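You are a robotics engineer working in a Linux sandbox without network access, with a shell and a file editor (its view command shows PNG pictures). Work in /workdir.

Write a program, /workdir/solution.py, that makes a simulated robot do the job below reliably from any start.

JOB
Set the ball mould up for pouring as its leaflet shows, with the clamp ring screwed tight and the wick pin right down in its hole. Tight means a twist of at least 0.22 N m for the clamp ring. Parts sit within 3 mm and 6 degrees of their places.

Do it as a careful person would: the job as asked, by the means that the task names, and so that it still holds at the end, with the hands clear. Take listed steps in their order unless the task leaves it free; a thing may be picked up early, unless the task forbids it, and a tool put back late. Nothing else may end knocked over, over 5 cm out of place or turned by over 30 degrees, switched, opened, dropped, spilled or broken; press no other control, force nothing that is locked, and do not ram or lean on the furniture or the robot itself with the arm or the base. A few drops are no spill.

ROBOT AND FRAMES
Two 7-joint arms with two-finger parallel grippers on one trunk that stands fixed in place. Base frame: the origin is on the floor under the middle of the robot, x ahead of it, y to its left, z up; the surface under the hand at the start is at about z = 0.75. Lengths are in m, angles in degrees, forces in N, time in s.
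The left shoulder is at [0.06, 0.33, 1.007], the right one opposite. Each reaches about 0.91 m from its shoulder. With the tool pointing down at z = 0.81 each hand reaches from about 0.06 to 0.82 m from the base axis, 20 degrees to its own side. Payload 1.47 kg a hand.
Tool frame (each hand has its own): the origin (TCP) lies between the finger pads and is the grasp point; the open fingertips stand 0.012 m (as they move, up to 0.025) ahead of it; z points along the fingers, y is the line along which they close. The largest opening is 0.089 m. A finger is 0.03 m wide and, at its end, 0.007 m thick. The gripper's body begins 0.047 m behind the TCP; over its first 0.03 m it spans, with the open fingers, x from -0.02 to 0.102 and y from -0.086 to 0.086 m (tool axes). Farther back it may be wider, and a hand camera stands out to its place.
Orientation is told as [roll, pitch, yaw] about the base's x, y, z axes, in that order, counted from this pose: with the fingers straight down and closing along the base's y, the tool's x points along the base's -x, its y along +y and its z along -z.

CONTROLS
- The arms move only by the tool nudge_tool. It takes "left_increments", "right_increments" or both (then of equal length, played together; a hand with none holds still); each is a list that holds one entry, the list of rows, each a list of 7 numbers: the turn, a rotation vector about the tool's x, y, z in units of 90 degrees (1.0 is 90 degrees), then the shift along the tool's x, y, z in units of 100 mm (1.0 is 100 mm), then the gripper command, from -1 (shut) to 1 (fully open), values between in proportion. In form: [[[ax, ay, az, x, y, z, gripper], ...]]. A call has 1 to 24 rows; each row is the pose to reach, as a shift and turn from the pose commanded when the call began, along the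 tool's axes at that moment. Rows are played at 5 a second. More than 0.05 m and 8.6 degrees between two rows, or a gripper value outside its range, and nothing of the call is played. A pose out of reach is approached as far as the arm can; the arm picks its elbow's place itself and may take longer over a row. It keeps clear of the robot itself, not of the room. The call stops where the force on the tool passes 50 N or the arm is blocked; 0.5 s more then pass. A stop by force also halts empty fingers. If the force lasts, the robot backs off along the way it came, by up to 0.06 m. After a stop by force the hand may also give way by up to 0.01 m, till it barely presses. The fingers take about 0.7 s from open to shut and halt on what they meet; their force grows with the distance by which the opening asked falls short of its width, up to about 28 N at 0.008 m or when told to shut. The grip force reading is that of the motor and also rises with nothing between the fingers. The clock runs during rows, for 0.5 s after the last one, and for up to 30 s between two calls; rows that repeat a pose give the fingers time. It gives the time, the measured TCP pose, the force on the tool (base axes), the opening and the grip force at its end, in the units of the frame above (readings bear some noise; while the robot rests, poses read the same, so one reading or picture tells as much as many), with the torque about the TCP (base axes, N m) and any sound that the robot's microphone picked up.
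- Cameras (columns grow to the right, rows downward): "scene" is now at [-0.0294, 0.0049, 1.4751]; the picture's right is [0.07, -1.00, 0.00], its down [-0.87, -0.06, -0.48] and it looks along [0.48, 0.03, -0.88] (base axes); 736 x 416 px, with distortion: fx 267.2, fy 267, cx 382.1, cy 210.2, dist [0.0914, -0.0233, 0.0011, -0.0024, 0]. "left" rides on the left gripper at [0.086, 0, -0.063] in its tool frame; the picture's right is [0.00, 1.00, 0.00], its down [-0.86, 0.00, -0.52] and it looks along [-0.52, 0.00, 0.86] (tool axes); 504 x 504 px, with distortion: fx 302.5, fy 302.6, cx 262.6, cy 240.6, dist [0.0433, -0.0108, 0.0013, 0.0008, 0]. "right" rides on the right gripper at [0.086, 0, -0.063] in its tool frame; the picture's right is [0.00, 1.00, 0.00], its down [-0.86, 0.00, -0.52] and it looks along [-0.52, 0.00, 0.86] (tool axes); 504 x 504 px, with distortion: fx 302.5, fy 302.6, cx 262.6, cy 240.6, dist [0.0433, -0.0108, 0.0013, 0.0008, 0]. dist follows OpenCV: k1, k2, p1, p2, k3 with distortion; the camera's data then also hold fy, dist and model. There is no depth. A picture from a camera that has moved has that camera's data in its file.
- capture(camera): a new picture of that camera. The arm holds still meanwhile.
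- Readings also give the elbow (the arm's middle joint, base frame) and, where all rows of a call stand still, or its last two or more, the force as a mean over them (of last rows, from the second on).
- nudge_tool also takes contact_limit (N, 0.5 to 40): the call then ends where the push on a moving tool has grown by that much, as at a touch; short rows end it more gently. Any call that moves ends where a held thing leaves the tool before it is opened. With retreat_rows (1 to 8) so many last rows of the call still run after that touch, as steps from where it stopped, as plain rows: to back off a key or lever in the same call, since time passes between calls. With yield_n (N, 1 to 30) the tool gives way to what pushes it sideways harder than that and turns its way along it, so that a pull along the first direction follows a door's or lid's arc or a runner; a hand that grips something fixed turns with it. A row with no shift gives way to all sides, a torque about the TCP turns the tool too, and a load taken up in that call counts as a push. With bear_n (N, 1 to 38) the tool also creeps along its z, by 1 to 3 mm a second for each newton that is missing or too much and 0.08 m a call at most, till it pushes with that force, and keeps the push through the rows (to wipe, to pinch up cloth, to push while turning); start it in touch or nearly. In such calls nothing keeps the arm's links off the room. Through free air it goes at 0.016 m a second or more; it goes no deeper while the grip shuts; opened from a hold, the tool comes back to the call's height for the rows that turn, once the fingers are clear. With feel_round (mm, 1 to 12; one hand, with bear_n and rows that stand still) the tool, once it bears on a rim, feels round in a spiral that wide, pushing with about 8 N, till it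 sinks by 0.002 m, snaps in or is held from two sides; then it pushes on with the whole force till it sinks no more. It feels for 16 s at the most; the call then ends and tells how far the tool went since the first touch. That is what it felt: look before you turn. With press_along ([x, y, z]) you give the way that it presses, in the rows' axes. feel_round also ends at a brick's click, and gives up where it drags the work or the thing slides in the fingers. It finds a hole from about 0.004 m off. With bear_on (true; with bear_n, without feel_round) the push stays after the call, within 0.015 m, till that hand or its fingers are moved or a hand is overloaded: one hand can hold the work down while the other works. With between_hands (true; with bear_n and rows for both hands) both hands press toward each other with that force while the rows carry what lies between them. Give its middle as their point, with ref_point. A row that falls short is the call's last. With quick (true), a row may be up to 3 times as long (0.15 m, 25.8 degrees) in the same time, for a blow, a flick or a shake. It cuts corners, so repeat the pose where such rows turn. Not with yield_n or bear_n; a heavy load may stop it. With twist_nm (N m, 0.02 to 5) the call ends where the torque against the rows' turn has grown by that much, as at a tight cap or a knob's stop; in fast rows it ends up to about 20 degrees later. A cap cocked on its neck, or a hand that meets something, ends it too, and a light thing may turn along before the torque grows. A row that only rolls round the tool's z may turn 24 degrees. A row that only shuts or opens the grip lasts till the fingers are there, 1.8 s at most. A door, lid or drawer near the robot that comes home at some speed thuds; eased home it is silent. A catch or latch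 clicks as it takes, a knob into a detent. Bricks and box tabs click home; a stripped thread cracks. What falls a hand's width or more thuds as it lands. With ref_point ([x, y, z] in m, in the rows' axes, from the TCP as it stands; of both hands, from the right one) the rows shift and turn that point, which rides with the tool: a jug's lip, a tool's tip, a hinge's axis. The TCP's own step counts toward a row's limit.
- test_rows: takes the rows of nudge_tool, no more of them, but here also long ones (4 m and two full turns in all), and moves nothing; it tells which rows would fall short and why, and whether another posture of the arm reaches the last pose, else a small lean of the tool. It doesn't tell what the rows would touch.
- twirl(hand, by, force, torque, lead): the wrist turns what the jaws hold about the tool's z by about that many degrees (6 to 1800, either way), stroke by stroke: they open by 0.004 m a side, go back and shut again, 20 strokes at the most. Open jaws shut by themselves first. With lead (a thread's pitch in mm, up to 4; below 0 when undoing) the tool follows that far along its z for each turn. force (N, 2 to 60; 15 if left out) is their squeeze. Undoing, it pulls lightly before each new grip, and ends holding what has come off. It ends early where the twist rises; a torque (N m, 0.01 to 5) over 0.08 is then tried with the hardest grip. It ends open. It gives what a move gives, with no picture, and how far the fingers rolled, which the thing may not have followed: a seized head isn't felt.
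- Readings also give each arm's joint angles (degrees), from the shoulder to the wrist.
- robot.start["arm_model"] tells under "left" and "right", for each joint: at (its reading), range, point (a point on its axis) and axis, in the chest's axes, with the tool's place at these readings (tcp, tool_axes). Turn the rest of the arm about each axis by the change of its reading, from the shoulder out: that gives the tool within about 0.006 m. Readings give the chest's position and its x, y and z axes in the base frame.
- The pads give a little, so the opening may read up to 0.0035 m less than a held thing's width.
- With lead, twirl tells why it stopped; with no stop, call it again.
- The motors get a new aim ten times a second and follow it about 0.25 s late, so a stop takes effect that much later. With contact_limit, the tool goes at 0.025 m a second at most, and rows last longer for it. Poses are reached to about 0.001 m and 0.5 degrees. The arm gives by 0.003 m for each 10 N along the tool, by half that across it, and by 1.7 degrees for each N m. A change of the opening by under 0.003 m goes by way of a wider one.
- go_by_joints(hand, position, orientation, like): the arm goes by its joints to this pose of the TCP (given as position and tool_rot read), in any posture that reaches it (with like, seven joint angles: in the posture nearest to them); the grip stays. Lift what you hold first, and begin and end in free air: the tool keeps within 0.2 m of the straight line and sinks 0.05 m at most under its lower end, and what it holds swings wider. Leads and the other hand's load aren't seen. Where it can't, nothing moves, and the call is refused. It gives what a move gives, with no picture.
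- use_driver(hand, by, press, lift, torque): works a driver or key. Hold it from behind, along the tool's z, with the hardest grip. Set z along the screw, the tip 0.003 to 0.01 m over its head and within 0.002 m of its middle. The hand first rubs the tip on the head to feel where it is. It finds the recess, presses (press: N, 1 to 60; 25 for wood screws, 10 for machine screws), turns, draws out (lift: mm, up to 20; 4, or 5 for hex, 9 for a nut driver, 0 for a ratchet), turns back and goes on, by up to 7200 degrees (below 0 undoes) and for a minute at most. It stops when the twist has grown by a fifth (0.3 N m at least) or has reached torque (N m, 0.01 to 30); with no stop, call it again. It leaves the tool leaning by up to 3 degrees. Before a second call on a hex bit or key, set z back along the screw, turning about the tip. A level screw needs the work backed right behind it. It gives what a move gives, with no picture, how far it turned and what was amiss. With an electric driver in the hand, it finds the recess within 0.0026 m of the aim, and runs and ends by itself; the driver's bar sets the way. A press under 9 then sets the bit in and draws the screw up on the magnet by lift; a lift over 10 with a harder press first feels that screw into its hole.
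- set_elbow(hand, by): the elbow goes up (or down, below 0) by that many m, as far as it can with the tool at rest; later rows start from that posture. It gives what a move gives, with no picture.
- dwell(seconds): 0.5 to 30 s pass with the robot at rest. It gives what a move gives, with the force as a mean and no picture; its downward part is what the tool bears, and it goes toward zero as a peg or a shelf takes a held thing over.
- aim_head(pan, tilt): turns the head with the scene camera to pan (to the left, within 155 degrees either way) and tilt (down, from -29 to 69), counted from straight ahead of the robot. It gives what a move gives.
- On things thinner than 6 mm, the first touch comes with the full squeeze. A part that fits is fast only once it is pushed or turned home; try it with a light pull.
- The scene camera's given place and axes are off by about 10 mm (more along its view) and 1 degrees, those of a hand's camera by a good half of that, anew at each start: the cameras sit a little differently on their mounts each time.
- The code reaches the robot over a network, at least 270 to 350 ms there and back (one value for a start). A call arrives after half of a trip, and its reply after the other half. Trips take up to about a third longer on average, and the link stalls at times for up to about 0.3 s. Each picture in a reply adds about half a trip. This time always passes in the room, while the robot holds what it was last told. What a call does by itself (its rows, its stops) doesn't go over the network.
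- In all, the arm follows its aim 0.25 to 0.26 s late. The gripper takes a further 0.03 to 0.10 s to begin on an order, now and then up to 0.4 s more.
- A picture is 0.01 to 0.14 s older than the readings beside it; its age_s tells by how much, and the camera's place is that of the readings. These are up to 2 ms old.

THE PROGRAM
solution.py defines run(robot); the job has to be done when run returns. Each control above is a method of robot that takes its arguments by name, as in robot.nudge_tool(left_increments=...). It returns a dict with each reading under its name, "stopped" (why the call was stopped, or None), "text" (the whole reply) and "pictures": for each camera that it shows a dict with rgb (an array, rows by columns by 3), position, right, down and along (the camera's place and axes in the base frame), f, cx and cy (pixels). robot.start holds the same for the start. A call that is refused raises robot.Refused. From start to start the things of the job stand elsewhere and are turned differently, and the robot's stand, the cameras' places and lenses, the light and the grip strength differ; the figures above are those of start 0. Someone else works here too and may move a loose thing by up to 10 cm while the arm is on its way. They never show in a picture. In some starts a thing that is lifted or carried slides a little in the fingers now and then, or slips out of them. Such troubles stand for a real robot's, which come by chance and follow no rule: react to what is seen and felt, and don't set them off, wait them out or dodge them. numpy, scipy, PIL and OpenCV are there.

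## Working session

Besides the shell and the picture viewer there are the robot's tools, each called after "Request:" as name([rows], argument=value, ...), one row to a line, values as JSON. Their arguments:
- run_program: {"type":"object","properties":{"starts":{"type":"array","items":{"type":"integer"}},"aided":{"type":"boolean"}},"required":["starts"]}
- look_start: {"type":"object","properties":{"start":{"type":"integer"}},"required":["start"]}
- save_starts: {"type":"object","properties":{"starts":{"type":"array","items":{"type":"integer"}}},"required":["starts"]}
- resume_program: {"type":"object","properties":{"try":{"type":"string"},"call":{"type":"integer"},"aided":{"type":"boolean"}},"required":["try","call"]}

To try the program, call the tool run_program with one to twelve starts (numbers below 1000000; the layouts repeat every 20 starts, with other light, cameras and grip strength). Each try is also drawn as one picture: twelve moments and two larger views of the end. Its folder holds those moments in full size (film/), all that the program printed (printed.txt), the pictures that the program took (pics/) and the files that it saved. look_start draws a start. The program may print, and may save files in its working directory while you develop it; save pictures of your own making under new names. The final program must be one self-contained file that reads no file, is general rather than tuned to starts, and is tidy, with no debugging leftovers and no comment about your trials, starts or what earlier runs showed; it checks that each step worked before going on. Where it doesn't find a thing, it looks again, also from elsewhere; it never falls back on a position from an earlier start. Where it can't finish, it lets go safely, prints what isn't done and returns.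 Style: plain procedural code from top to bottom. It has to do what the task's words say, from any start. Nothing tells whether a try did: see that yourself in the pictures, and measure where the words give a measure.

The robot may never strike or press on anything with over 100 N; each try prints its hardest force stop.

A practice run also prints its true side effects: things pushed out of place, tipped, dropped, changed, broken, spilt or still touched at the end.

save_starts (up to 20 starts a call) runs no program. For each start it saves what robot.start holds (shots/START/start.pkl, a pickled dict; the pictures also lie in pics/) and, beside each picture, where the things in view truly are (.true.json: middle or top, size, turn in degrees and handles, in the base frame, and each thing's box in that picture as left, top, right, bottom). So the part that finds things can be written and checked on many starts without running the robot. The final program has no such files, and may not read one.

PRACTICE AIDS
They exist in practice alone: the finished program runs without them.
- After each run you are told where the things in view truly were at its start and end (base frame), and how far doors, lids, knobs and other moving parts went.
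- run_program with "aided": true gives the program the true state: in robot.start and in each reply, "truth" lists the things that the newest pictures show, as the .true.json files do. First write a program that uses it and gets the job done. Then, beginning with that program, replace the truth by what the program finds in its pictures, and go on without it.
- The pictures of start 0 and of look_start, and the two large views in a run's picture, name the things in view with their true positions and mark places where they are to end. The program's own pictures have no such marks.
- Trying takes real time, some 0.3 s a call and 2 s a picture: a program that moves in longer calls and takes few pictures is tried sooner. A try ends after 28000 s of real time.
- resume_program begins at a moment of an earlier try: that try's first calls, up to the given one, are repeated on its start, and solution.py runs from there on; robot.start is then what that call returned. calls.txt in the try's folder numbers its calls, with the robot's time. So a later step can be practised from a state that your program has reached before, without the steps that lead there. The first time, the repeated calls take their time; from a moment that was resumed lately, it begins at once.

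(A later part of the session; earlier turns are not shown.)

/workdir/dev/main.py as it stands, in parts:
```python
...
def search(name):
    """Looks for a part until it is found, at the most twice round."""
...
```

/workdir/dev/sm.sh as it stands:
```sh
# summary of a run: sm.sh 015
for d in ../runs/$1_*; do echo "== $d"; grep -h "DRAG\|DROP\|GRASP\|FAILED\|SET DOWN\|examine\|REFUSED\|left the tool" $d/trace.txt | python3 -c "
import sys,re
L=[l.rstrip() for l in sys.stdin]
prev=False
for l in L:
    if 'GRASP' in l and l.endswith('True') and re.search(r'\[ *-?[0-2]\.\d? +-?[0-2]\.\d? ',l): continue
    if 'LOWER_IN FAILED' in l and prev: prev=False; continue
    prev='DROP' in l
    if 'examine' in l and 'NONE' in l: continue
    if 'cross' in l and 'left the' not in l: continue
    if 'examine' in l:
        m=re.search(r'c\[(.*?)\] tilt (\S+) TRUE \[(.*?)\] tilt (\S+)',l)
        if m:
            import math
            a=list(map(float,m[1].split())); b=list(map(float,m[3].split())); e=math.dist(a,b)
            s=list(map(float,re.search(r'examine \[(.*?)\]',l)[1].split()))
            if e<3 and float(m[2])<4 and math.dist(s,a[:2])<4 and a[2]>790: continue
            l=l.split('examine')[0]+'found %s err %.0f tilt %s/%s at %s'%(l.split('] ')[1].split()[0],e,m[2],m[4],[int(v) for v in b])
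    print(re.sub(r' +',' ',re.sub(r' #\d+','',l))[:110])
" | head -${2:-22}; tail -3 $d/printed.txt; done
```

Request:
run_program(starts=[34,35,36,37,38,39], aided=true)

```text
start 34: the program ran to its end; ended at 535 s after 246 calls; force stops 0; side effects: none; picture: runs/027_start34/film.png
truly, at the start (base frame, m): lower mould half middle [0.589, 0.121, 0.77], turned -118.0 degrees; upper mould half middle [0.434, -0.154, 0.774], turned 125.0 degrees; mould seal middle [0.439, 0.093, 0.77], turned 60.0 degrees; wick pin middle [0.522, -0.152, 0.807], turned 78.0 degrees; clamp ring middle [0.453, -0.252, 0.767], turned -93.0 degrees; wooden star middle [0.41, 0.305, 0.808], turned -90.0 degrees; advent candle middle [0.49, 0.305, 0.808], turned 90.0 degrees; seal rest middle [0.439, 0.093, 0.761], turned 60.0 degrees; star block middle [0.45, 0.305, 0.765], turned -90.0 degrees; pin block middle [0.523, -0.153, 0.767], turned -102.0 degrees; candle cup middle [0.36, 0.442, 0.778], turned 90.0 degrees; candle cup middle [0.36, 0.494, 0.778], turned 90.0 degrees; stepped holder middle [0.52, 0.52, 0.786], turned -90.0 degrees; ball mould leaflet middle [0.785, -0.022, 0.883], turned -103.0 degrees; cup block middle [0.36, 0.52, 0.761], turned -90.0 degrees
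truly, at the end (base frame, m): lower mould half middle [0.51, -0.04, 0.793], turned -151.0 degrees; upper mould half middle [0.51, -0.04, 0.832], turned 135.0 degrees; mould seal middle [0.51, -0.04, 0.805], turned 40.0 degrees; wick pin middle [0.511, -0.038, 0.826], turned 91.0 degrees; clamp ring middle [0.51, -0.04, 0.803], turned -119.0 degrees; candle cup middle [0.36, 0.546, 0.778], turned 90.0 degrees; candle cup middle [0.36, 0.598, 0.778], turned 90.0 degrees; candle cup middle [0.36, 0.494, 0.778], turned 90.0 degrees; cup block middle [0.36, 0.52, 0.761], turned -90.0 degrees; candle cup middle [0.36, 0.442, 0.778], turned 90.0 degrees; advent candle middle [0.395, 0.735, 0.808], turned 90.0 degrees; advent candle middle [0.45, 0.735, 0.808], turned 90.0 degrees; wooden star middle [0.41, 0.305, 0.808], turned -90.0 degrees; stepped holder middle [0.52, 0.52, 0.786], turned -90.0 degrees; candle block middle [0.45, 0.735, 0.765], turned -90.0 degrees; advent candle middle [0.505, 0.735, 0.808], turned 90.0 degrees
The mould is set up.

start 35: the program ran to its end; ended at 781 s after 324 calls; force stops 0; side effects: none; picture: runs/027_start35/film.png
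truly, at the start (base frame, m): lower mould half middle [0.326, 0.185, 0.77], turned -44.0 degrees; upper mould half middle [0.342, 0.022, 0.774], turned -147.0 degrees; mould seal middle [0.454, 0.258, 0.77], turned 71.0 degrees; wick pin middle [0.428, -0.056, 0.807], turned 79.0 degrees; clamp ring middle [0.314, -0.072, 0.767], turned -33.0 degrees; pin block middle [0.429, -0.057, 0.767], turned -101.0 degrees; wooden star middle [0.36, 0.405, 0.808], turned -90.0 degrees; seal rest middle [0.454, 0.258, 0.761], turned 71.0 degrees; advent candle middle [0.44, 0.405, 0.808], turned 90.0 degrees; ball mould leaflet middle [0.704, 0.132, 0.883], turned -74.0 degrees; star block middle [0.4, 0.405, 0.765], turned -90.0 degrees
truly, at the end (base frame, m): lower mould half middle [0.46, 0.06, 0.793], turned -96.0 degrees; upper mould half middle [0.46, 0.06, 0.832], turned -132.0 degrees; wick pin middle [0.462, 0.06, 0.826], turned 98.0 degrees; clamp ring middle [0.46, 0.06, 0.803], turned -37.0 degrees; candle cup middle [0.31, 0.542, 0.778], turned 90.0 degrees; candle cup middle [0.31, 0.594, 0.778], turned 90.0 degrees; wooden star middle [0.36, 0.405, 0.808], turned -90.0 degrees; candle cup middle [0.31, 0.646, 0.778], turned 90.0 degrees; cup block middle [0.31, 0.62, 0.761], turned -90.0 degrees; candle cup middle [0.31, 0.698, 0.778], turned 90.0 degrees; advent candle middle [0.44, 0.405, 0.808], turned 90.0 degrees; stepped holder middle [0.47, 0.62, 0.786], turned -90.0 degrees; star block middle [0.4, 0.405, 0.765], turned -90.0 degrees; advent candle middle [0.345, 0.835, 0.808], turned 90.0 degrees; advent candle middle [0.4, 0.835, 0.808], turned 90.0 degrees; advent candle middle [0.455, 0.835, 0.808], turned 90.0 degrees
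The mould is set up.

start 36: the program ran to its end; ended at 521 s after 226 calls; force stops 0; side effects: none; picture: runs/027_start36/film.png
truly, at the start (base frame, m): lower mould half middle [0.389, 0.134, 0.77], turned 57.0 degrees; upper mould half middle [0.648, 0.317, 0.774], turned -52.0 degrees; mould seal middle [0.534, 0.283, 0.77], turned 96.0 degrees; wick pin middle [0.603, -0.003, 0.807], turned 126.0 degrees; clamp ring middle [0.493, -0.046, 0.767], turned -93.0 degrees; wooden star middle [0.46, 0.455, 0.808], turned -90.0 degrees; seal rest middle [0.534, 0.283, 0.761], turned 96.0 degrees; advent candle middle [0.54, 0.455, 0.808], turned 90.0 degrees; star block middle [0.5, 0.455, 0.765], turned -90.0 degrees; pin block middle [0.604, -0.003, 0.767], turned -54.0 degrees; candle cup middle [0.41, 0.592, 0.778], turned 90.0 degrees
truly, at the end (base frame, m): lower mould half middle [0.56, 0.11, 0.793], turned 49.0 degrees; upper mould half middle [0.56, 0.111, 0.832], turned -75.0 degrees; wick pin middle [0.562, 0.109, 0.826], turned 131.0 degrees; clamp ring middle [0.56, 0.11, 0.803], turned -96.0 degrees; candle cup middle [0.41, 0.592, 0.778], turned 90.0 degrees; wooden star middle [0.46, 0.455, 0.808], turned -90.0 degrees; candle cup middle [0.41, 0.644, 0.778], turned 90.0 degrees; candle cup middle [0.41, 0.696, 0.778], turned 90.0 degrees; cup block middle [0.41, 0.67, 0.761], turned -90.0 degrees; candle cup middle [0.41, 0.748, 0.778], turned 90.0 degrees; advent candle middle [0.54, 0.455, 0.808], turned 90.0 degrees; star block middle [0.5, 0.455, 0.765], turned -90.0 degrees; stepped holder middle [0.57, 0.67, 0.786], turned -90.0 degrees
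The mould is set up.

start 37: the program ran to its end; ended at 478 s after 209 calls; force stops 0; side effects: none; picture: runs/027_start37/film.png
truly, at the start (base frame, m): lower mould half middle [0.455, 0.082, 0.77], turned -78.0 degrees; upper mould half middle [0.384, -0.083, 0.774], turned 141.0 degrees; mould seal middle [0.57, 0.096, 0.77], turned 99.0 degrees; wick pin middle [0.537, -0.148, 0.807], turned 83.0 degrees; clamp ring middle [0.383, -0.185, 0.767], turned 124.0 degrees; pin block middle [0.538, -0.149, 0.767], turned -97.0 degrees; wooden star middle [0.46, 0.305, 0.808], turned -90.0 degrees; advent candle middle [0.54, 0.305, 0.808], turned 90.0 degrees; seal rest middle [0.57, 0.096, 0.761], turned 99.0 degrees; star block middle [0.5, 0.305, 0.765], turned -90.0 degrees; ball mould leaflet middle [0.763, -0.051, 0.883], turned -96.0 degrees
truly, at the end (base frame, m): lower mould half middle [0.56, -0.04, 0.793], turned -139.0 degrees; upper mould half middle [0.56, -0.04, 0.832], turned 131.0 degrees; mould seal middle [0.56, -0.04, 0.805], turned 49.0 degrees; wick pin middle [0.562, -0.039, 0.826], turned 89.0 degrees; clamp ring middle [0.56, -0.04, 0.803], turned 117.0 degrees; candle cup middle [0.41, 0.546, 0.778], turned 90.0 degrees; candle cup middle [0.41, 0.598, 0.778], turned 90.0 degrees; candle cup middle [0.41, 0.494, 0.778], turned 90.0 degrees; cup block middle [0.41, 0.52, 0.761], turned -90.0 degrees; candle cup middle [0.41, 0.442, 0.778], turned 90.0 degrees; advent candle middle [0.445, 0.735, 0.808], turned 90.0 degrees; advent candle middle [0.5, 0.735, 0.808], turned 90.0 degrees; wooden star middle [0.46, 0.305, 0.808], turned -90.0 degrees; candle block middle [0.5, 0.735, 0.765], turned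 -90.0 degrees; stepped holder middle [0.57, 0.52, 0.786], turned -90.0 degrees; advent candle middle [0.555, 0.735, 0.808], turned 90.0 degrees
The mould is set up.

start 38: the program ran to its end; ended at 631 s after 280 calls; force stops 0; side effects: none; picture: runs/027_start38/film.png
truly, at the start (base frame, m): lower mould half middle [0.346, 0.094, 0.77], turned -135.0 degrees; upper mould half middle [0.387, 0.201, 0.774], turned 139.0 degrees; mould seal middle [0.396, -0.001, 0.77], turned 118.0 degrees; wick pin middle [0.424, -0.1, 0.807], turned 119.0 degrees; clamp ring middle [0.412, -0.236, 0.767], turned 61.0 degrees; pin block middle [0.425, -0.1, 0.767], turned -61.0 degrees; wooden star middle [0.41, 0.305, 0.808], turned -90.0 degrees; advent candle middle [0.49, 0.305, 0.808], turned 90.0 degrees; seal rest middle [0.396, -0.001, 0.761], turned 118.0 degrees; star block middle [0.45, 0.305, 0.765], turned -90.0 degrees; candle cup middle [0.36, 0.442, 0.778], turned 90.0 degrees
truly, at the end (base frame, m): lower mould half middle [0.51, -0.04, 0.793], turned 107.0 degrees; upper mould half middle [0.51, -0.039, 0.832], turned 111.0 degrees; mould seal middle [0.51, -0.04, 0.805], turned 72.0 degrees; wick pin middle [0.512, -0.04, 0.826], turned 96.0 degrees; clamp ring middle [0.51, -0.04, 0.803], turned 10.0 degrees; candle cup middle [0.36, 0.546, 0.778], turned 90.0 degrees; candle cup middle [0.36, 0.598, 0.778], turned 90.0 degrees; candle cup middle [0.36, 0.494, 0.778], turned 90.0 degrees; cup block middle [0.36, 0.52, 0.761], turned -90.0 degrees; candle cup middle [0.36, 0.442, 0.778], turned 90.0 degrees; advent candle middle [0.395, 0.735, 0.808], turned 90.0 degrees; advent candle middle [0.45, 0.735, 0.808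], turned 90.0 degrees; wooden star middle [0.41, 0.305, 0.808], turned -90.0 degrees; stepped holder middle [0.52, 0.52, 0.786], turned -90.0 degrees; candle block middle [0.45, 0.735, 0.765], turned -90.0 degrees; advent candle middle [0.505, 0.735, 0.808], turned 90.0 degrees
The mould is set up.

start 39: the program ran to its end; ended at 500 s after 217 calls; force stops 0; side effects: none; picture: runs/027_start39/film.png
truly, at the start (base frame, m): lower mould half middle [0.713, 0.18, 0.77], turned -47.0 degrees; upper mould half middle [0.43, 0.073, 0.774], turned -145.0 degrees; mould seal middle [0.595, 0.271, 0.77], turned 107.0 degrees; wick pin middle [0.599, 0.0, 0.807], turned 51.0 degrees; clamp ring middle [0.414, -0.089, 0.767], turned 89.0 degrees; wooden star middle [0.51, 0.455, 0.808], turned -90.0 degrees; seal rest middle [0.595, 0.271, 0.761], turned 107.0 degrees; advent candle middle [0.59, 0.455, 0.808], turned 90.0 degrees; star block middle [0.55, 0.455, 0.765], turned -90.0 degrees; pin block middle [0.599, -0.001, 0.767], turned -129.0 degrees; candle cup middle [0.46, 0.592, 0.778], turned 90.0 degrees
truly, at the end (base frame, m): lower mould half middle [0.61, 0.11, 0.793], turned -71.0 degrees; upper mould half middle [0.61, 0.11, 0.832], turned -137.0 degrees; wick pin middle [0.612, 0.11, 0.826], turned 63.0 degrees; clamp ring middle [0.61, 0.11, 0.803], turned 84.0 degrees; candle cup middle [0.46, 0.592, 0.778], turned 90.0 degrees; candle cup middle [0.46, 0.644, 0.778], turned 90.0 degrees; wooden star middle [0.51, 0.455, 0.808], turned -90.0 degrees; candle cup middle [0.46, 0.696, 0.778], turned 90.0 degrees; cup block middle [0.46, 0.67, 0.761], turned -90.0 degrees; candle cup middle [0.46, 0.748, 0.778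], turned 90.0 degrees; star block middle [0.55, 0.455, 0.765], turned -90.0 degrees; advent candle middle [0.59, 0.455, 0.808], turned 90.0 degrees
The mould is set up.
```

```bash
cd /workdir/dev; sh sm.sh 027 30; python3 - <<'E'
import glob,re,numpy as np
rows=[]
for f in sorted(glob.glob('../runs/0[12]*/trace.txt')):
    L=[l for l in open(f) if 'examine' in l and ' pin c[' in l and 'TRUE' in l]
    if not L: continue
    m=re.search(r'examine \[(.*?)\] pin c\[(.*?)\] tilt (\S+) TRUE \[(.*?)\] tilt (\S+)',L[-1])
    s=np.array(m[1].split(),float); c=np.array(m[2].split(),float); t=np.array(m[4].split(),float)
    if t[2]!=826: continue
    st=np.round(s/10)*10 if abs(s[0]-651)>3 and abs(s[0]-580)>3 else (np.array([651,0.]) if s[0]>600 else np.array([580,-70.7]))
    rows.append((*(t[:2]-st),float(m[5]),*(c[:2]-s)))
r=np.array(rows); print(len(r)); d=np.hypot(r[:,0],r[:,1]); print(np.unique(np.round(d,1),return_counts=True)); print(np.unique(r[:,2],return_counts=True)); print(r.mean(0))
E
```

```text
== ../runs/027_start34
The mould is set up.
== ../runs/027_start35
102 PICK FAILED lower (74, 74, 89)
158 found lower err 1 tilt 0.0/0 at [269, 247, 770]
200 nudge_tool right ['cross', 'travel'] [459.3 60.5 853.1] [-0.6, 0.4, -5.8] F [-0.5, -2.0, 2.1] w 32.50 | th
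205 LOWER_IN FAILED lower 32.50
221 found lower err 1 tilt 25.6/25 at [463, 57, 806]
221 GRASP lower right [ 0. 1.6 -44.1] 0.03 cost 16 False
275 SET DOWN lower c[380.9 139.6 771.2] tilt 0.2 TRUE [380. 140. 771.] tilt 0 [0.2, -23.7, -4.3]
291 found lower err 1 tilt 0.0/0 at [380, 140, 770]
The mould is set up.
== ../runs/027_start36
516 found pin err 2 tilt 1.8/3 at [562, 109, 826]
The mould is set up.
== ../runs/027_start37
The mould is set up.
== ../runs/027_start38
105 nudge_tool right ['cross', 'travel'] [366.8 77.8 863. ] [-0.2, -0.5, 13.6] F [0.1, -1.2, -0.1] w 32.50 | t
108 LOWER_IN FAILED lower 32.50
155 found lower err 1 tilt 0.0/0 at [328, 130, 770]
The mould is set up.
== ../runs/027_start39
The mould is set up.
46
(array([0. , 1. , 1.2, 1.4, 1.7, 2. , 2.2, 3. ]), array([ 7,  9,  1,  9,  1, 10,  8,  1]))
(array([0., 1., 2., 3.]), array([ 1, 10, 20, 15]))
[0.65217391 0.16086957 2.06521739 1.13478261 0.32826087]
```

```bash
cd /workdir/dev; python3 - <<'E'
import glob,re,numpy as np,pickle
for f in sorted(glob.glob('../runs/0[12]*/trace.txt')):
    T=open(f).read().split('\n')
    L=[l for l in T if 'examine' in l and ' pin c[' in l and 'TRUE' in l]
    if not L: continue
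    m=re.search(r'examine \[(.*?)\] pin c\[(.*?)\] tilt (\S+) TRUE \[(.*?)\] tilt (\S+)',L[-1])
    s=np.array(m[1].split(),float); c=np.array(m[2].split(),float); t=np.array(m[4].split(),float)
    if t[2]!=826: continue
    st=np.round(s/10)*10 if abs(s[0]-651)>3 and abs(s[0]-580)>3 else (np.array([650.5,0.]) if s[0]>600 else np.array([579.8,-70.7]))
    ex={}
    for n in ('lower','upper'):
        l=[l for l in T if 'examine' in l and ' %s c['%n in l and 'TRUE' in l]
        if l:
            mm=re.search(r'examine \[(.*?)\] \w+ c\[(.*?)\] tilt (\S+) TRUE \[(.*?)\] tilt (\S+)',l[-1]); ex[n]=np.array(mm[4].split(),float)[:2]-st
    see=[l for l in T if ' see pin' in l]
    mm=re.search(r'see pin c\[(.*?)\] tilt (\S+).*TRUE \[(.*?)\] tilt (\S+)',see[-1]) if see else None
    print(f.split('/')[2], 'pin',t[:2]-st,m[5],'est',np.round(c[:2]-s,1),m[3],'lower',ex.get('lower'),'see err',mm and np.round(np.array(mm[3].split(),float)-np.array(mm[1].split(),float),1), mm and mm[4])
E
```

```text
013_start15 pin [1. 0.] 2 est [3.8 1.4] 0.6 lower [-1.  0.] see err [-0.1 -0.9 -0.5] 0
013_start16 pin [2. 0.] 2 est [3.7 2. ] 1.0 lower [0. 0.] see err [ 0.5 -1.  -0.3] 1
013_start17 pin [1. 2.] 2 est [0.5 2.9] 0.7 lower [0. 1.] see err [-1.5 -0.9  0. ] 1
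013_start18 pin [2. 1.] 3 est [2.1 1.9] 1.5 lower [1. 0.] see err [-0.6 -0.1  0.3] 1
013_start20 pin [ 2. -1.] 3 est [3.9 0.4] 1.7 lower [0. 1.] see err [-1.5 -1.   0.3] 0
013_start21 pin [0. 2.] 2 est [-0.3  2.2] 1.1 lower [-1.  0.] see err [-0.9 -1.3 -0.2] 0
014_start3 pin [ 0. -1.] 2 est [-1.  -2.9] 1.3 lower [-1.  0.] see err [ 0.4 -0.9 -0.5] 0
014_start4 pin [-1. -1.] 3 est [-1.5 -4.1] 1.2 lower [0. 1.] see err [-1.3  2.2  1.8] 2
014_start7 pin [-1. -1.] 3 est [-1.2 -2. ] 1.9 lower [0. 1.] see err [ 0.1 -0.9  1.2] 1
015_start9 pin [1. 2.] 2 est [0.2 2.5] 1.4 lower [1. 0.] see err [ 0.5  0.5 -1.4] 1
016_start12 pin [ 1. -1.] 2 est [ 2.2 -0.3] 1.0 lower [0. 0.] see err [-0.2 -0.1  1.1] 1
016_start4 pin [0. 2.] 2 est [-0.2  2.7] 0.9 lower [0. 0.] see err [-0.3 -1.5  0.6] 0
016_start5 pin [2. 0.] 2 est [0.9 1.2] 1.5 lower [0. 1.] see err [0.8 0.7 1.3] 1
016_start6 pin [0.5 0. ] 1 est [2.3 1.2] 0.9 lower [0.5 0. ] see err [ 0.  -0.1  0.4] 0
017_start1 pin [ 1. -1.] 2 est [ 1.3 -1.6] 1.4 lower [0. 0.] see err [ 0.2 -0.5 -0.3] 0
017_start11 pin [ 1. -1.] 3 est [ 3.7 -1.8] 1.0 lower [0. 0.] see err [-0.1  0.1  0.3] 1
017_start2 pin [-1.  0.] 1 est [-0.8 -1.7] 1.1 lower [0. 0.] see err [-0.8  0.5 -0.1] 0
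017_start8 pin [0. 0.] 0 est [-0.2  1.7] 0.4 lower [0. 0.] see err [ 0.  -1.1  0.5] 0
018_start0 pin [0. 0.] 1 est [-1.4 -0.1] 1.8 lower [1. 0.] see err [0.1 0.9 0.1] 0
018_start19 pin [1. 0.] 3 est [3.  0.9] 1.1 lower [0. 1.] see err [ 0.4  0.3 -0.3] 1
019_start10 pin [1.2 0.7] 2 est [1.7 1.1] 1.1 lower [-0.8 -0.3] see err [-0.8 -0.9  0.4] 0
019_start14 pin [ 0. -1.] 2 est [ 0.1 -2.3] 1.1 lower [0. 0.] see err [ 0.2 -0.8  0.1] 0
019_start16 pin [2. 0.] 2 est [3.1 1.7] 1.1 lower [0. 1.] see err [-0.1 -1.3  0.2] 1
021_start26 pin [-2.5  0. ] 3 est [-3.  -0.5] 1.7 lower [0.5 0. ] see err [1.4 0.3 0.4] 0
022_start22 pin [1. 1.] 1 est [2.2 0.7] 0.3 lower [1. 0.] see err [-0.8  0.4 -0.4] 0
022_start27 pin [ 1. -1.] 3 est [ 2.7 -1.2] 1.6 lower [0. 0.] see err [-0.8  0.2 -0.2] 1
023_start28 pin [-1.  0.] 1 est [-1.1  1.9] 1.3 lower [-1.  0.] see err [-0.9 -1.2  0.4] 0
023_start29 pin [0. 0.] 1 est [-1.2 -0.1] 1.3 lower [0. 0.] see err [ 1.4  0.3 -0.4] 1
023_start31 pin [2. 0.] 2 est [4.  0.7] 1.5 lower [1. 0.] see err [-1.4 -0.8  0.2] 0
023_start32 pin [0. 0.] 1 est [ 0.4 -2.1] 0.9 lower [0. 0.] see err [-0.4  0.7 -0.3] 0
023_start33 pin [0. 2.] 3 est [0.5 2.9] 1.2 lower [0. 0.] see err [-0.9 -0.2  0.7] 0
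023_start46 pin [0.5 1. ] 1 est [-0.3  1.7] 0.5 lower [-0.5  0. ] see err [ 1.3  0.6 -0.3] 0
024_start22 pin [0. 0.] 1 est [ 1.4 -0.8] 1.5 lower [0. 0.] see err [-1.   0.3  0. ] 1
025_start1 pin [2. 1.] 3 est [2.6 1.6] 1.4 lower [0. 0.] see err [ 0.9 -0.1  0.1] 0
025_start10 pin [0.2 1.7] 2 est [0.3 2.4] 1.0 lower [-0.8 -0.3] see err [-0.8 -1.2  0. ] 1
025_start4 pin [0. 0.] 1 est [-0.8  0.4] 0.2 lower [0. 0.] see err [-0.6 -0.6  0.5] 1
026_start24 pin [ 1. -1.] 3 est [ 1.4 -0.1] 1.8 lower [1. 0.] see err [ 0.7 -0.8 -2.1] 0
026_start4 pin [ 0. -1.] 2 est [ 0.2 -2.9] 1.0 lower [0. 0.] see err [ 0.3  0.9 -0.5] 0
026_start6 pin [0.5 1. ] 2 est [-0.2  2. ] 0.8 lower [0.5 0. ] see err [ 0.1  1.2 -0.9] 0
026_start9 pin [ 1. -1.] 2 est [ 3.6 -1.3] 1.3 lower [1. 0.] see err [-0.9 -0.1 -0.1] 1
027_start34 pin [1. 2.] 3 est [1.  2.4] 1.2 lower [1. 0.] see err [-1.3  1.3 -0.2] 0
027_start35 pin [2. 0.] 2 est [ 1.3 -0.1] 0.9 lower [0. 0.] see err [ 1.3 -0.1  0. ] 1
027_start36 pin [ 2. -1.] 3 est [ 4.2 -1.3] 1.8 lower [0. 0.] see err [-1.2  0.4 -0.2] 0
027_start37 pin [2. 1.] 3 est [2.5 1.4] 1.5 lower [0. 0.] see err [-1.1 -0.8  0.2] 0
027_start38 pin [2. 0.] 2 est [3.  0.7] 1.6 lower [-1.  0.] see err [-0.1 -1.5  0.9] 0
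027_start39 pin [2. 0.] 3 est [ 1.6 -0.3] 0.7 lower [0. 0.] see err [1.2 1.  0.1] 0
```

```bash
cd /workdir/dev; python3 - <<'E'
import glob,re,numpy as np,pickle
np.set_printoptions(suppress=True,precision=1)
for f in sorted(glob.glob('../runs/02[2-7]*/trace.txt')):
    T=open(f).read().split('\n')
    L=[l for l in T if 'examine' in l and ' pin c[' in l and 'TRUE' in l]
    if not L: continue
    m=re.search(r'examine \[(.*?)\] pin c\[(.*?)\] tilt (\S+) TRUE \[(.*?)\] tilt (\S+)',L[-1])
    s=np.array(m[1].split(),float); t=np.array(m[4].split(),float)
    st=np.round(s/10)*10 if abs(s[0]-651)>3 and abs(s[0]-580)>3 else (np.array([650.5,0.]) if s[0]>600 else np.array([579.8,-70.7]))
    l=[l for l in T if "'lower_in']" in l and 'nudge' in l][-1]
    mm=re.search(r"'lower_in'\] \[(.*?)\] \[(.*?)\] F \[(.*?)\]",l); p=np.array(mm[1].split(),float); r=np.array(mm[2].split(','),float)
    h=[l for l in T if 'head upright' in l][-1]; hm=re.search(r'TRUE \[(.*?)\] tilt (\S+)',h)
    a=np.radians(r[2]); R=np.array([[np.cos(a),-np.sin(a)],[np.sin(a),np.cos(a)]])
    print(f.split('/')[2],'yaw',r,'tcp',(p[:2]-st)@R,p[2],'held',(np.array(hm[1].split(),float)[:2]-st)@R,hm[1].split()[2],hm[2],'end',(t[:2]-st)@R,m[5])
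E
```

```text
022_start22 yaw [-0.4  0.1 -8.6] tcp [1.7 2.1] 883.1 held [0.8 1.1] 826. 1 end [0.8 1.1] 1
022_start27 yaw [ 0.2  0.4 -9.5] tcp [1.6 0.2] 884.0 held [-0.2  1. ] 826. 0 end [ 1.2 -0.8] 3
023_start28 yaw [0.2 0.2 6.5] tcp [-0.7  0.1] 883.9 held [-1.   0.1] 826. 1 end [-1.   0.1] 1
023_start29 yaw [ 0.1  0.1 -8.9] tcp [0.7 0.1] 884.1 held [0. 0.] 826. 0 end [0. 0.] 1
023_start31 yaw [ 0.   0.3 -8.8] tcp [ 1.9 -0. ] 883.5 held [0. 0.] 826. 0 end [2.  0.3] 2
023_start32 yaw [-0.1  0.2  1.4] tcp [ 1.1 -0.5] 883.5 held [0. 0.] 826. 1 end [0. 0.] 1
023_start33 yaw [-0.2  0.3  4.1] tcp [-0.1  1.4] 883.2 held [0.1 1. ] 826. 1 end [0.1 2. ] 3
023_start46 yaw [  0.   11.6 -80.6] tcp [4.4 0.5] 883.1 held [0.1 0.5] 827. 0 end [-0.9  0.7] 1
024_start22 yaw [-0.2 -0.1 -8.7] tcp [ 1.7 -1. ] 883.4 held [ 0.2 -1. ] 826. 1 end [0. 0.] 1
025_start1 yaw [-0.2 -0.2  0.2] tcp [2.2 0.1] 883.2 held [ 1. -0.] 826. 0 end [2. 1.] 3
025_start10 yaw [ 0.   0.4 -3.5] tcp [0.9 0.2] 883.7 held [-0.8 -0.3] 826. 0 end [0.1 1.7] 2
025_start4 yaw [-0.2 -0.3 17.8] tcp [0.8 0.6] 883.5 held [0. 0.] 826. 1 end [0. 0.] 1
026_start24 yaw [0.  0.  1.4] tcp [ 0.6 -0.4] 886.2 held [0. 0.] 826. 0 end [ 1. -1.] 3
026_start4 yaw [-0.1  0.8  1.1] tcp [0.3 0.7] 883.7 held [-1.  1.] 826. 0 end [-0. -1.] 2
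026_start6 yaw [ -0.2  12.1 -80.9] tcp [3.8 0.4] 883.3 held [0.1 0.5] 826. 0 end [-0.9  0.7] 2
026_start9 yaw [-0.4  0.6 -8.3] tcp [1.9 0.3] 884.0 held [0. 0.] 826. 1 end [ 1.1 -0.8] 2
027_start34 yaw [0.1 0.7 2.6] tcp [ 1.9 -0.3] 883.0 held [0. 0.] 826. 0 end [1.1 2. ] 3
027_start35 yaw [-0.1 -0.1 -4.3] tcp [2.2 0.3] 884.3 held [1.  0.1] 826. 1 end [2.  0.1] 2
027_start36 yaw [0.  0.3 6.2] tcp [ 1.  -0.1] 884.1 held [0. 0.] 826. 1 end [ 1.9 -1.2] 3
027_start37 yaw [-0.1  0.6  0.2] tcp [1.8 0.3] 883.7 held [0. 0.] 826. 1 end [2. 1.] 3
027_start38 yaw [0.1 0.3 3.1] tcp [2.  0.1] 881.5 held [ 1.  -0.1] 826. 1 end [ 2.  -0.1] 2
027_start39 yaw [-0.2  0.   8.2] tcp [ 1.5 -0.1] 884.2 held [ 1.  -0.1] 826. 1 end [ 2.  -0.3] 3
```

Request:
run_program(starts=[40,41,42,43,45,47], aided=true)

```text
start 40: the program ran to its end; ended at 807 s after 311 calls; force stops 0; side effects: none; picture: runs/028_start40/film.png
truly, at the start (base frame, m): lower mould half middle [0.351, 0.107, 0.77], turned 159.0 degrees; upper mould half middle [0.269, -0.016, 0.774], turned -138.0 degrees; mould seal middle [0.456, 0.119, 0.77], turned 80.0 degrees; wick pin middle [0.377, -0.073, 0.807], turned 112.0 degrees; clamp ring middle [0.359, -0.183, 0.767], turned -33.0 degrees; pin block middle [0.378, -0.074, 0.767], turned -68.0 degrees; seal rest middle [0.456, 0.119, 0.761], turned 80.0 degrees; ball mould leaflet middle [0.655, 0.098, 0.883], turned -84.0 degrees; advent candle middle [0.44, 0.355, 0.808], turned 90.0 degrees; wooden star middle [0.36, 0.355, 0.808], turned -90.0 degrees; star block middle [0.4, 0.355, 0.765], turned -90.0 degrees; candle cup middle [0.31, 0.492, 0.778], turned 90.0 degrees
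truly, at the end (base frame, m): lower mould half middle [0.46, 0.01, 0.793], turned -35.0 degrees; upper mould half middle [0.46, 0.01, 0.832], turned -116.0 degrees; wick pin middle [0.462, 0.009, 0.826], turned 125.0 degrees; clamp ring middle [0.46, 0.01, 0.803], turned -117.0 degrees; candle cup middle [0.31, 0.544, 0.778], turned 90.0 degrees; candle cup middle [0.31, 0.596, 0.778], turned 90.0 degrees; candle cup middle [0.31, 0.492, 0.778], turned 90.0 degrees; candle cup middle [0.31, 0.648, 0.778], turned 90.0 degrees; cup block middle [0.31, 0.57, 0.761], turned -90.0 degrees; wooden star middle [0.36, 0.355, 0.808], turned -90.0 degrees; advent candle middle [0.345, 0.785, 0.808], turned 90.0 degrees; stepped holder middle [0.47, 0.57, 0.786], turned -90.0 degrees; advent candle middle [0.4, 0.785, 0.808], turned 90.0 degrees; advent candle middle [0.44, 0.355, 0.808], turned 90.0 degrees; star block middle [0.4, 0.355, 0.765], turned -90.0 degrees; advent candle middle [0.455, 0.785, 0.808], turned 90.0 degrees
The mould is set up.

start 41: the program ran to its end; ended at 527 s after 216 calls; force stops 0; side effects: none; picture: runs/028_start41/film.png
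truly, at the start (base frame, m): lower mould half middle [0.352, 0.097, 0.77], turned 75.0 degrees; upper mould half middle [0.443, -0.013, 0.774], turned -118.0 degrees; mould seal middle [0.587, 0.074, 0.77], turned 117.0 degrees; wick pin middle [0.6, -0.192, 0.807], turned 77.0 degrees; clamp ring middle [0.415, -0.143, 0.767], turned 167.0 degrees; wooden star middle [0.46, 0.305, 0.808], turned -90.0 degrees; advent candle middle [0.54, 0.305, 0.808], turned 90.0 degrees; star block middle [0.5, 0.305, 0.765], turned -90.0 degrees; pin block middle [0.601, -0.193, 0.767], turned -103.0 degrees; seal rest middle [0.587, 0.074, 0.761], turned 117.0 degrees; candle cup middle [0.41, 0.442, 0.778], turned 90.0 degrees; candle cup middle [0.41, 0.494, 0.778], turned 90.0 degrees; stepped holder middle [0.57, 0.52, 0.786], turned -90.0 degrees
truly, at the end (base frame, m): lower mould half middle [0.56, -0.04, 0.793], turned 45.0 degrees; upper mould half middle [0.56, -0.04, 0.832], turned -134.0 degrees; mould seal middle [0.56, -0.04, 0.805], turned 165.0 degrees; wick pin middle [0.559, -0.039, 0.826], turned 63.0 degrees; clamp ring middle [0.56, -0.04, 0.803], turned 147.0 degrees; candle cup middle [0.41, 0.546, 0.778], turned 90.0 degrees; candle cup middle [0.41, 0.598, 0.778], turned 90.0 degrees; candle cup middle [0.41, 0.494, 0.778], turned 90.0 degrees; cup block middle [0.41, 0.52, 0.761], turned -90.0 degrees; candle cup middle [0.41, 0.442, 0.778], turned 90.0 degrees; advent candle middle [0.445, 0.735, 0.808], turned 90.0 degrees; advent candle middle [0.5, 0.735, 0.808], turned 90.0 degrees; wooden star middle [0.46, 0.305, 0.808], turned -90.0 degrees; stepped holder middle [0.57, 0.52, 0.786], turned -90.0 degrees; candle block middle [0.5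, 0.735, 0.765], turned -90.0 degrees; advent candle middle [0.555, 0.735, 0.808], turned 90.0 degrees
The mould is set up.

start 42: the program ran to its end; ended at 653 s after 259 calls; force stops 0; side effects: none; picture: runs/028_start42/film.png
truly, at the start (base frame, m): lower mould half middle [0.528, 0.172, 0.77], turned -151.0 degrees; upper mould half middle [0.354, 0.058, 0.774], turned -167.0 degrees; mould seal middle [0.413, 0.149, 0.77], turned 94.0 degrees; wick pin middle [0.387, -0.112, 0.807], turned 65.0 degrees; clamp ring middle [0.26, -0.146, 0.767], turned -100.0 degrees; wooden star middle [0.36, 0.355, 0.808], turned -90.0 degrees; advent candle middle [0.44, 0.355, 0.808], turned 90.0 degrees; seal rest middle [0.413, 0.149, 0.761], turned 94.0 degrees; star block middle [0.4, 0.355, 0.765], turned -90.0 degrees; pin block middle [0.388, -0.113, 0.767], turned -115.0 degrees; candle cup middle [0.31, 0.492, 0.778], turned 90.0 degrees; ball mould leaflet middle [0.711, 0.041, 0.883], turned -84.0 degrees; stepped holder middle [0.47, 0.57, 0.786], turned -90.0 degrees; candle cup middle [0.31, 0.544, 0.778], turned 90.0 degrees
truly, at the end (base frame, m): upper mould half middle [0.46, 0.01, 0.832], turned -168.0 degrees; wick pin middle [0.46, 0.008, 0.826], turned 109.0 degrees; clamp ring middle [0.46, 0.01, 0.803], turned -86.0 degrees; candle cup middle [0.31, 0.544, 0.778], turned 90.0 degrees; candle cup middle [0.31, 0.596, 0.778], turned 90.0 degrees; candle cup middle [0.31, 0.492, 0.778], turned 90.0 degrees; candle cup middle [0.31, 0.648, 0.778], turned 90.0 degrees; cup block middle [0.31, 0.57, 0.761], turned -90.0 degrees; wooden star middle [0.36, 0.355, 0.808], turned -90.0 degrees; stepped holder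 middle [0.47, 0.57, 0.786], turned -90.0 degrees; advent candle middle [0.345, 0.785, 0.808], turned 90.0 degrees; advent candle middle [0.44, 0.355, 0.808], turned 90.0 degrees; advent candle middle [0.4, 0.785, 0.808], turned 90.0 degrees; star block middle [0.4, 0.355, 0.765], turned -90.0 degrees; advent candle middle [0.455, 0.785, 0.808], turned 90.0 degrees; candle block middle [0.4, 0.785, 0.765], turned -90.0 degrees
The mould is set up.

start 43: the program ran to its end; ended at 705 s after 271 calls; force stops 0; side effects: none; picture: runs/028_start43/film.png
truly, at the start (base frame, m): lower mould half middle [0.306, -0.096, 0.77], turned -101.0 degrees; upper mould half middle [0.281, 0.143, 0.774], turned 159.0 degrees; mould seal middle [0.383, 0.286, 0.77], turned 76.0 degrees; wick pin middle [0.481, -0.032, 0.807], turned 88.0 degrees; clamp ring middle [0.362, 0.1, 0.767], turned -90.0 degrees; pin block middle [0.482, -0.033, 0.767], turned -92.0 degrees; seal rest middle [0.383, 0.286, 0.761], turned 76.0 degrees; ball mould leaflet middle [0.671, 0.072, 0.883], turned -94.0 degrees; wooden star middle [0.36, 0.455, 0.808], turned -90.0 degrees; advent candle middle [0.44, 0.455, 0.808], turned 90.0 degrees; star block middle [0.4, 0.455, 0.765], turned -90.0 degrees
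truly, at the end (base frame, m): lower mould half middle [0.46, 0.11, 0.793], turned -74.0 degrees; upper mould half middle [0.46, 0.11, 0.832], turned 150.0 degrees; mould seal middle [0.46, 0.11, 0.805], turned 63.0 degrees; wick pin middle [0.462, 0.11, 0.826], turned 77.0 degrees; clamp ring middle [0.46, 0.11, 0.803], turned -108.0 degrees; wooden star middle [0.36, 0.455, 0.808], turned -90.0 degrees; candle cup middle [0.31, 0.592, 0.778], turned 90.0 degrees; candle cup middle [0.31, 0.644, 0.778], turned 90.0 degrees; candle cup middle [0.31, 0.696, 0.778], turned 90.0 degrees; advent candle middle [0.44, 0.455, 0.808], turned 90.0 degrees; cup block middle [0.31, 0.67, 0.761], turned -90.0 degrees; star block middle [0.4, 0.455, 0.765], turned -90.0 degrees; candle cup middle [0.31, 0.748, 0.778], turned 90.0 degrees; stepped holder middle [0.47, 0.67, 0.786], turned -90.0 degrees; seal rest middle [0.383, 0.286, 0.761], turned 76.0 degrees; advent candle middle [0.345, 0.885, 0.808], turned 90.0 degrees
The mould is set up.

start 45: the program ran to its end; ended at 561 s after 238 calls; force stops 0; side effects: none; picture: runs/028_start45/film.png
truly, at the start (base frame, m): lower mould half middle [0.431, 0.151, 0.77], turned -128.0 degrees; upper mould half middle [0.425, -0.277, 0.774], turned -106.0 degrees; mould seal middle [0.559, 0.111, 0.77], turned 106.0 degrees; wick pin middle [0.548, -0.139, 0.807], turned 94.0 degrees; clamp ring middle [0.361, -0.016, 0.767], turned 108.0 degrees; pin block middle [0.548, -0.14, 0.767], turned -86.0 degrees; wooden star middle [0.46, 0.305, 0.808], turned -90.0 degrees; advent candle middle [0.54, 0.305, 0.808], turned 90.0 degrees; seal rest middle [0.559, 0.111, 0.761], turned 106.0 degrees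; star block middle [0.5, 0.305, 0.765], turned -90.0 degrees; candle cup middle [0.41, 0.442, 0.778], turned 90.0 degrees
truly, at the end (base frame, m): lower mould half middle [0.56, -0.04, 0.793], turned 164.0 degrees; upper mould half middle [0.56, -0.04, 0.832], turned -84.0 degrees; mould seal middle [0.56, -0.04, 0.805], turned 55.0 degrees; wick pin middle [0.561, -0.039, 0.826], turned 106.0 degrees; clamp ring middle [0.56, -0.04, 0.803], turned 39.0 degrees; candle cup middle [0.41, 0.546, 0.778], turned 90.0 degrees; candle cup middle [0.41, 0.598, 0.778], turned 90.0 degrees; candle cup middle [0.41, 0.494, 0.778], turned 90.0 degrees; cup block middle [0.41, 0.52, 0.761], turned -90.0 degrees; candle cup middle [0.41, 0.442, 0.778], turned 90.0 degrees; advent candle middle [0.445, 0.735, 0.808], turned 90.0 degrees; advent candle middle [0.5, 0.735, 0.808], turned 90.0 degrees; wooden star middle [0.46, 0.305, 0.808], turned -90.0 degrees; stepped holder middle [0.57, 0.52, 0.786], turned -90.0 degrees; candle block middle [0.5, 0.735, 0.765], turned -90.0 degrees; advent candle middle [0.555, 0.735, 0.808], turned 90.0 degrees
The mould is set up.

start 47: the program ran to its end; ended at 530 s after 219 calls; force stops 0; side effects: none; picture: runs/028_start47/film.png
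truly, at the start (base frame, m): lower mould half middle [0.357, -0.022, 0.77], turned -19.0 degrees; upper mould half middle [0.414, 0.114, 0.774], turned 173.0 degrees; mould seal middle [0.504, 0.076, 0.77], turned 96.0 degrees; wick pin middle [0.501, -0.189, 0.807], turned 84.0 degrees; clamp ring middle [0.334, -0.203, 0.767], turned 21.0 degrees; wooden star middle [0.41, 0.305, 0.808], turned -90.0 degrees; seal rest middle [0.504, 0.076, 0.761], turned 96.0 degrees; pin block middle [0.502, -0.19, 0.767], turned -96.0 degrees; advent candle middle [0.49, 0.305, 0.808], turned 90.0 degrees; star block middle [0.45, 0.305, 0.765], turned -90.0 degrees; ball mould leaflet middle [0.726, 0.036, 0.883], turned -88.0 degrees
truly, at the end (base frame, m): lower mould half middle [0.51, -0.04, 0.793], turned -38.0 degrees; upper mould half middle [0.51, -0.04, 0.832], turned 156.0 degrees; wick pin middle [0.512, -0.039, 0.826], turned 102.0 degrees; clamp ring middle [0.51, -0.04, 0.803], turned 25.0 degrees; candle cup middle [0.36, 0.546, 0.778], turned 90.0 degrees; candle cup middle [0.36, 0.598, 0.778], turned 90.0 degrees; candle cup middle [0.36, 0.494, 0.778], turned 90.0 degrees; cup block middle [0.36, 0.52, 0.761], turned -90.0 degrees; candle cup middle [0.36, 0.442, 0.778], turned 90.0 degrees; advent candle middle [0.395, 0.735, 0.808], turned 90.0 degrees; advent candle middle [0.45, 0.735, 0.808], turned 90.0 degrees; wooden star middle [0.41, 0.305, 0.808], turned -90.0 degrees; stepped holder middle [0.52, 0.52, 0.786], turned -90.0 degrees; candle block middle [0.45, 0.735, 0.765], turned -90.0 degrees; advent candle middle [0.505, 0.735, 0.808], turned 90.0 degrees; advent candle middle [0.49, 0.305, 0.808], turned 90.0 degrees
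The mould is set up.
```

```bash
cd /workdir/dev; sh sm.sh 028 24
```

```text
== ../runs/028_start40
122 nudge_tool right ['cross', 'travel'] [460. 10.6 844.7] [0.1, -0.3, -29.6] F [0.7, -0.1, 0.3] w 32.10 | the
126 LOWER_IN FAILED lower 32.10
197 found lower err 1 tilt 180.0/180 at [347, 59, 770]
197 GRASP lower right [ 0. -36. -50.] 0.00 cost 54 False
262 SET DOWN lower c[ 501.4 -111.2 776. ] tilt 89.0 TRUE [ 501. -112. 776.] tilt 86 [0.0, 55.0, -83.3]
280 found lower err 0 tilt 78.4/79 at [496, -116, 774]
280 GRASP lower right [ 0. -12. -81.4] 0.03 cost 18 False
327 nudge_tool right ['cross', 'travel'] [ 498.1 -116.5 819.5] [0.0, 9.9, -82.2] F [-0.2, -2.6, 0.7] w 31.80 |
329 SET DOWN lower c[ 498.2 -117.2 804.2] tilt 56.5 TRUE [ 494. -111. 770.] tilt 0 [0.0, 9.9, -82.2]
346 found lower err 1 tilt 0.0/0 at [494, -111, 770]
The mould is set up.
== ../runs/028_start41
The mould is set up.
== ../runs/028_start42
121 PICK FAILED lower (74, 74, 89)
186 found lower err 1 tilt 0.0/0 at [515, 243, 770]
The mould is set up.
== ../runs/028_start43
130 nudge_tool left ['cross', 'travel'] [341.2 -51.7 864.8] [-0.1, -0.1, -23.3] F [1.4, 1.7, -1.0] w 32.60 | t
133 LOWER_IN FAILED lower 32.60
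147 found lower err 1 tilt 0.0/0 at [321, -73, 770]
311 PICK FAILED upper (52, 52, 89)
369 found upper err 1 tilt 0.0/0 at [348, 215, 774]
The mould is set up.
== ../runs/028_start45
The mould is set up.
== ../runs/028_start47
The mould is set up.
```

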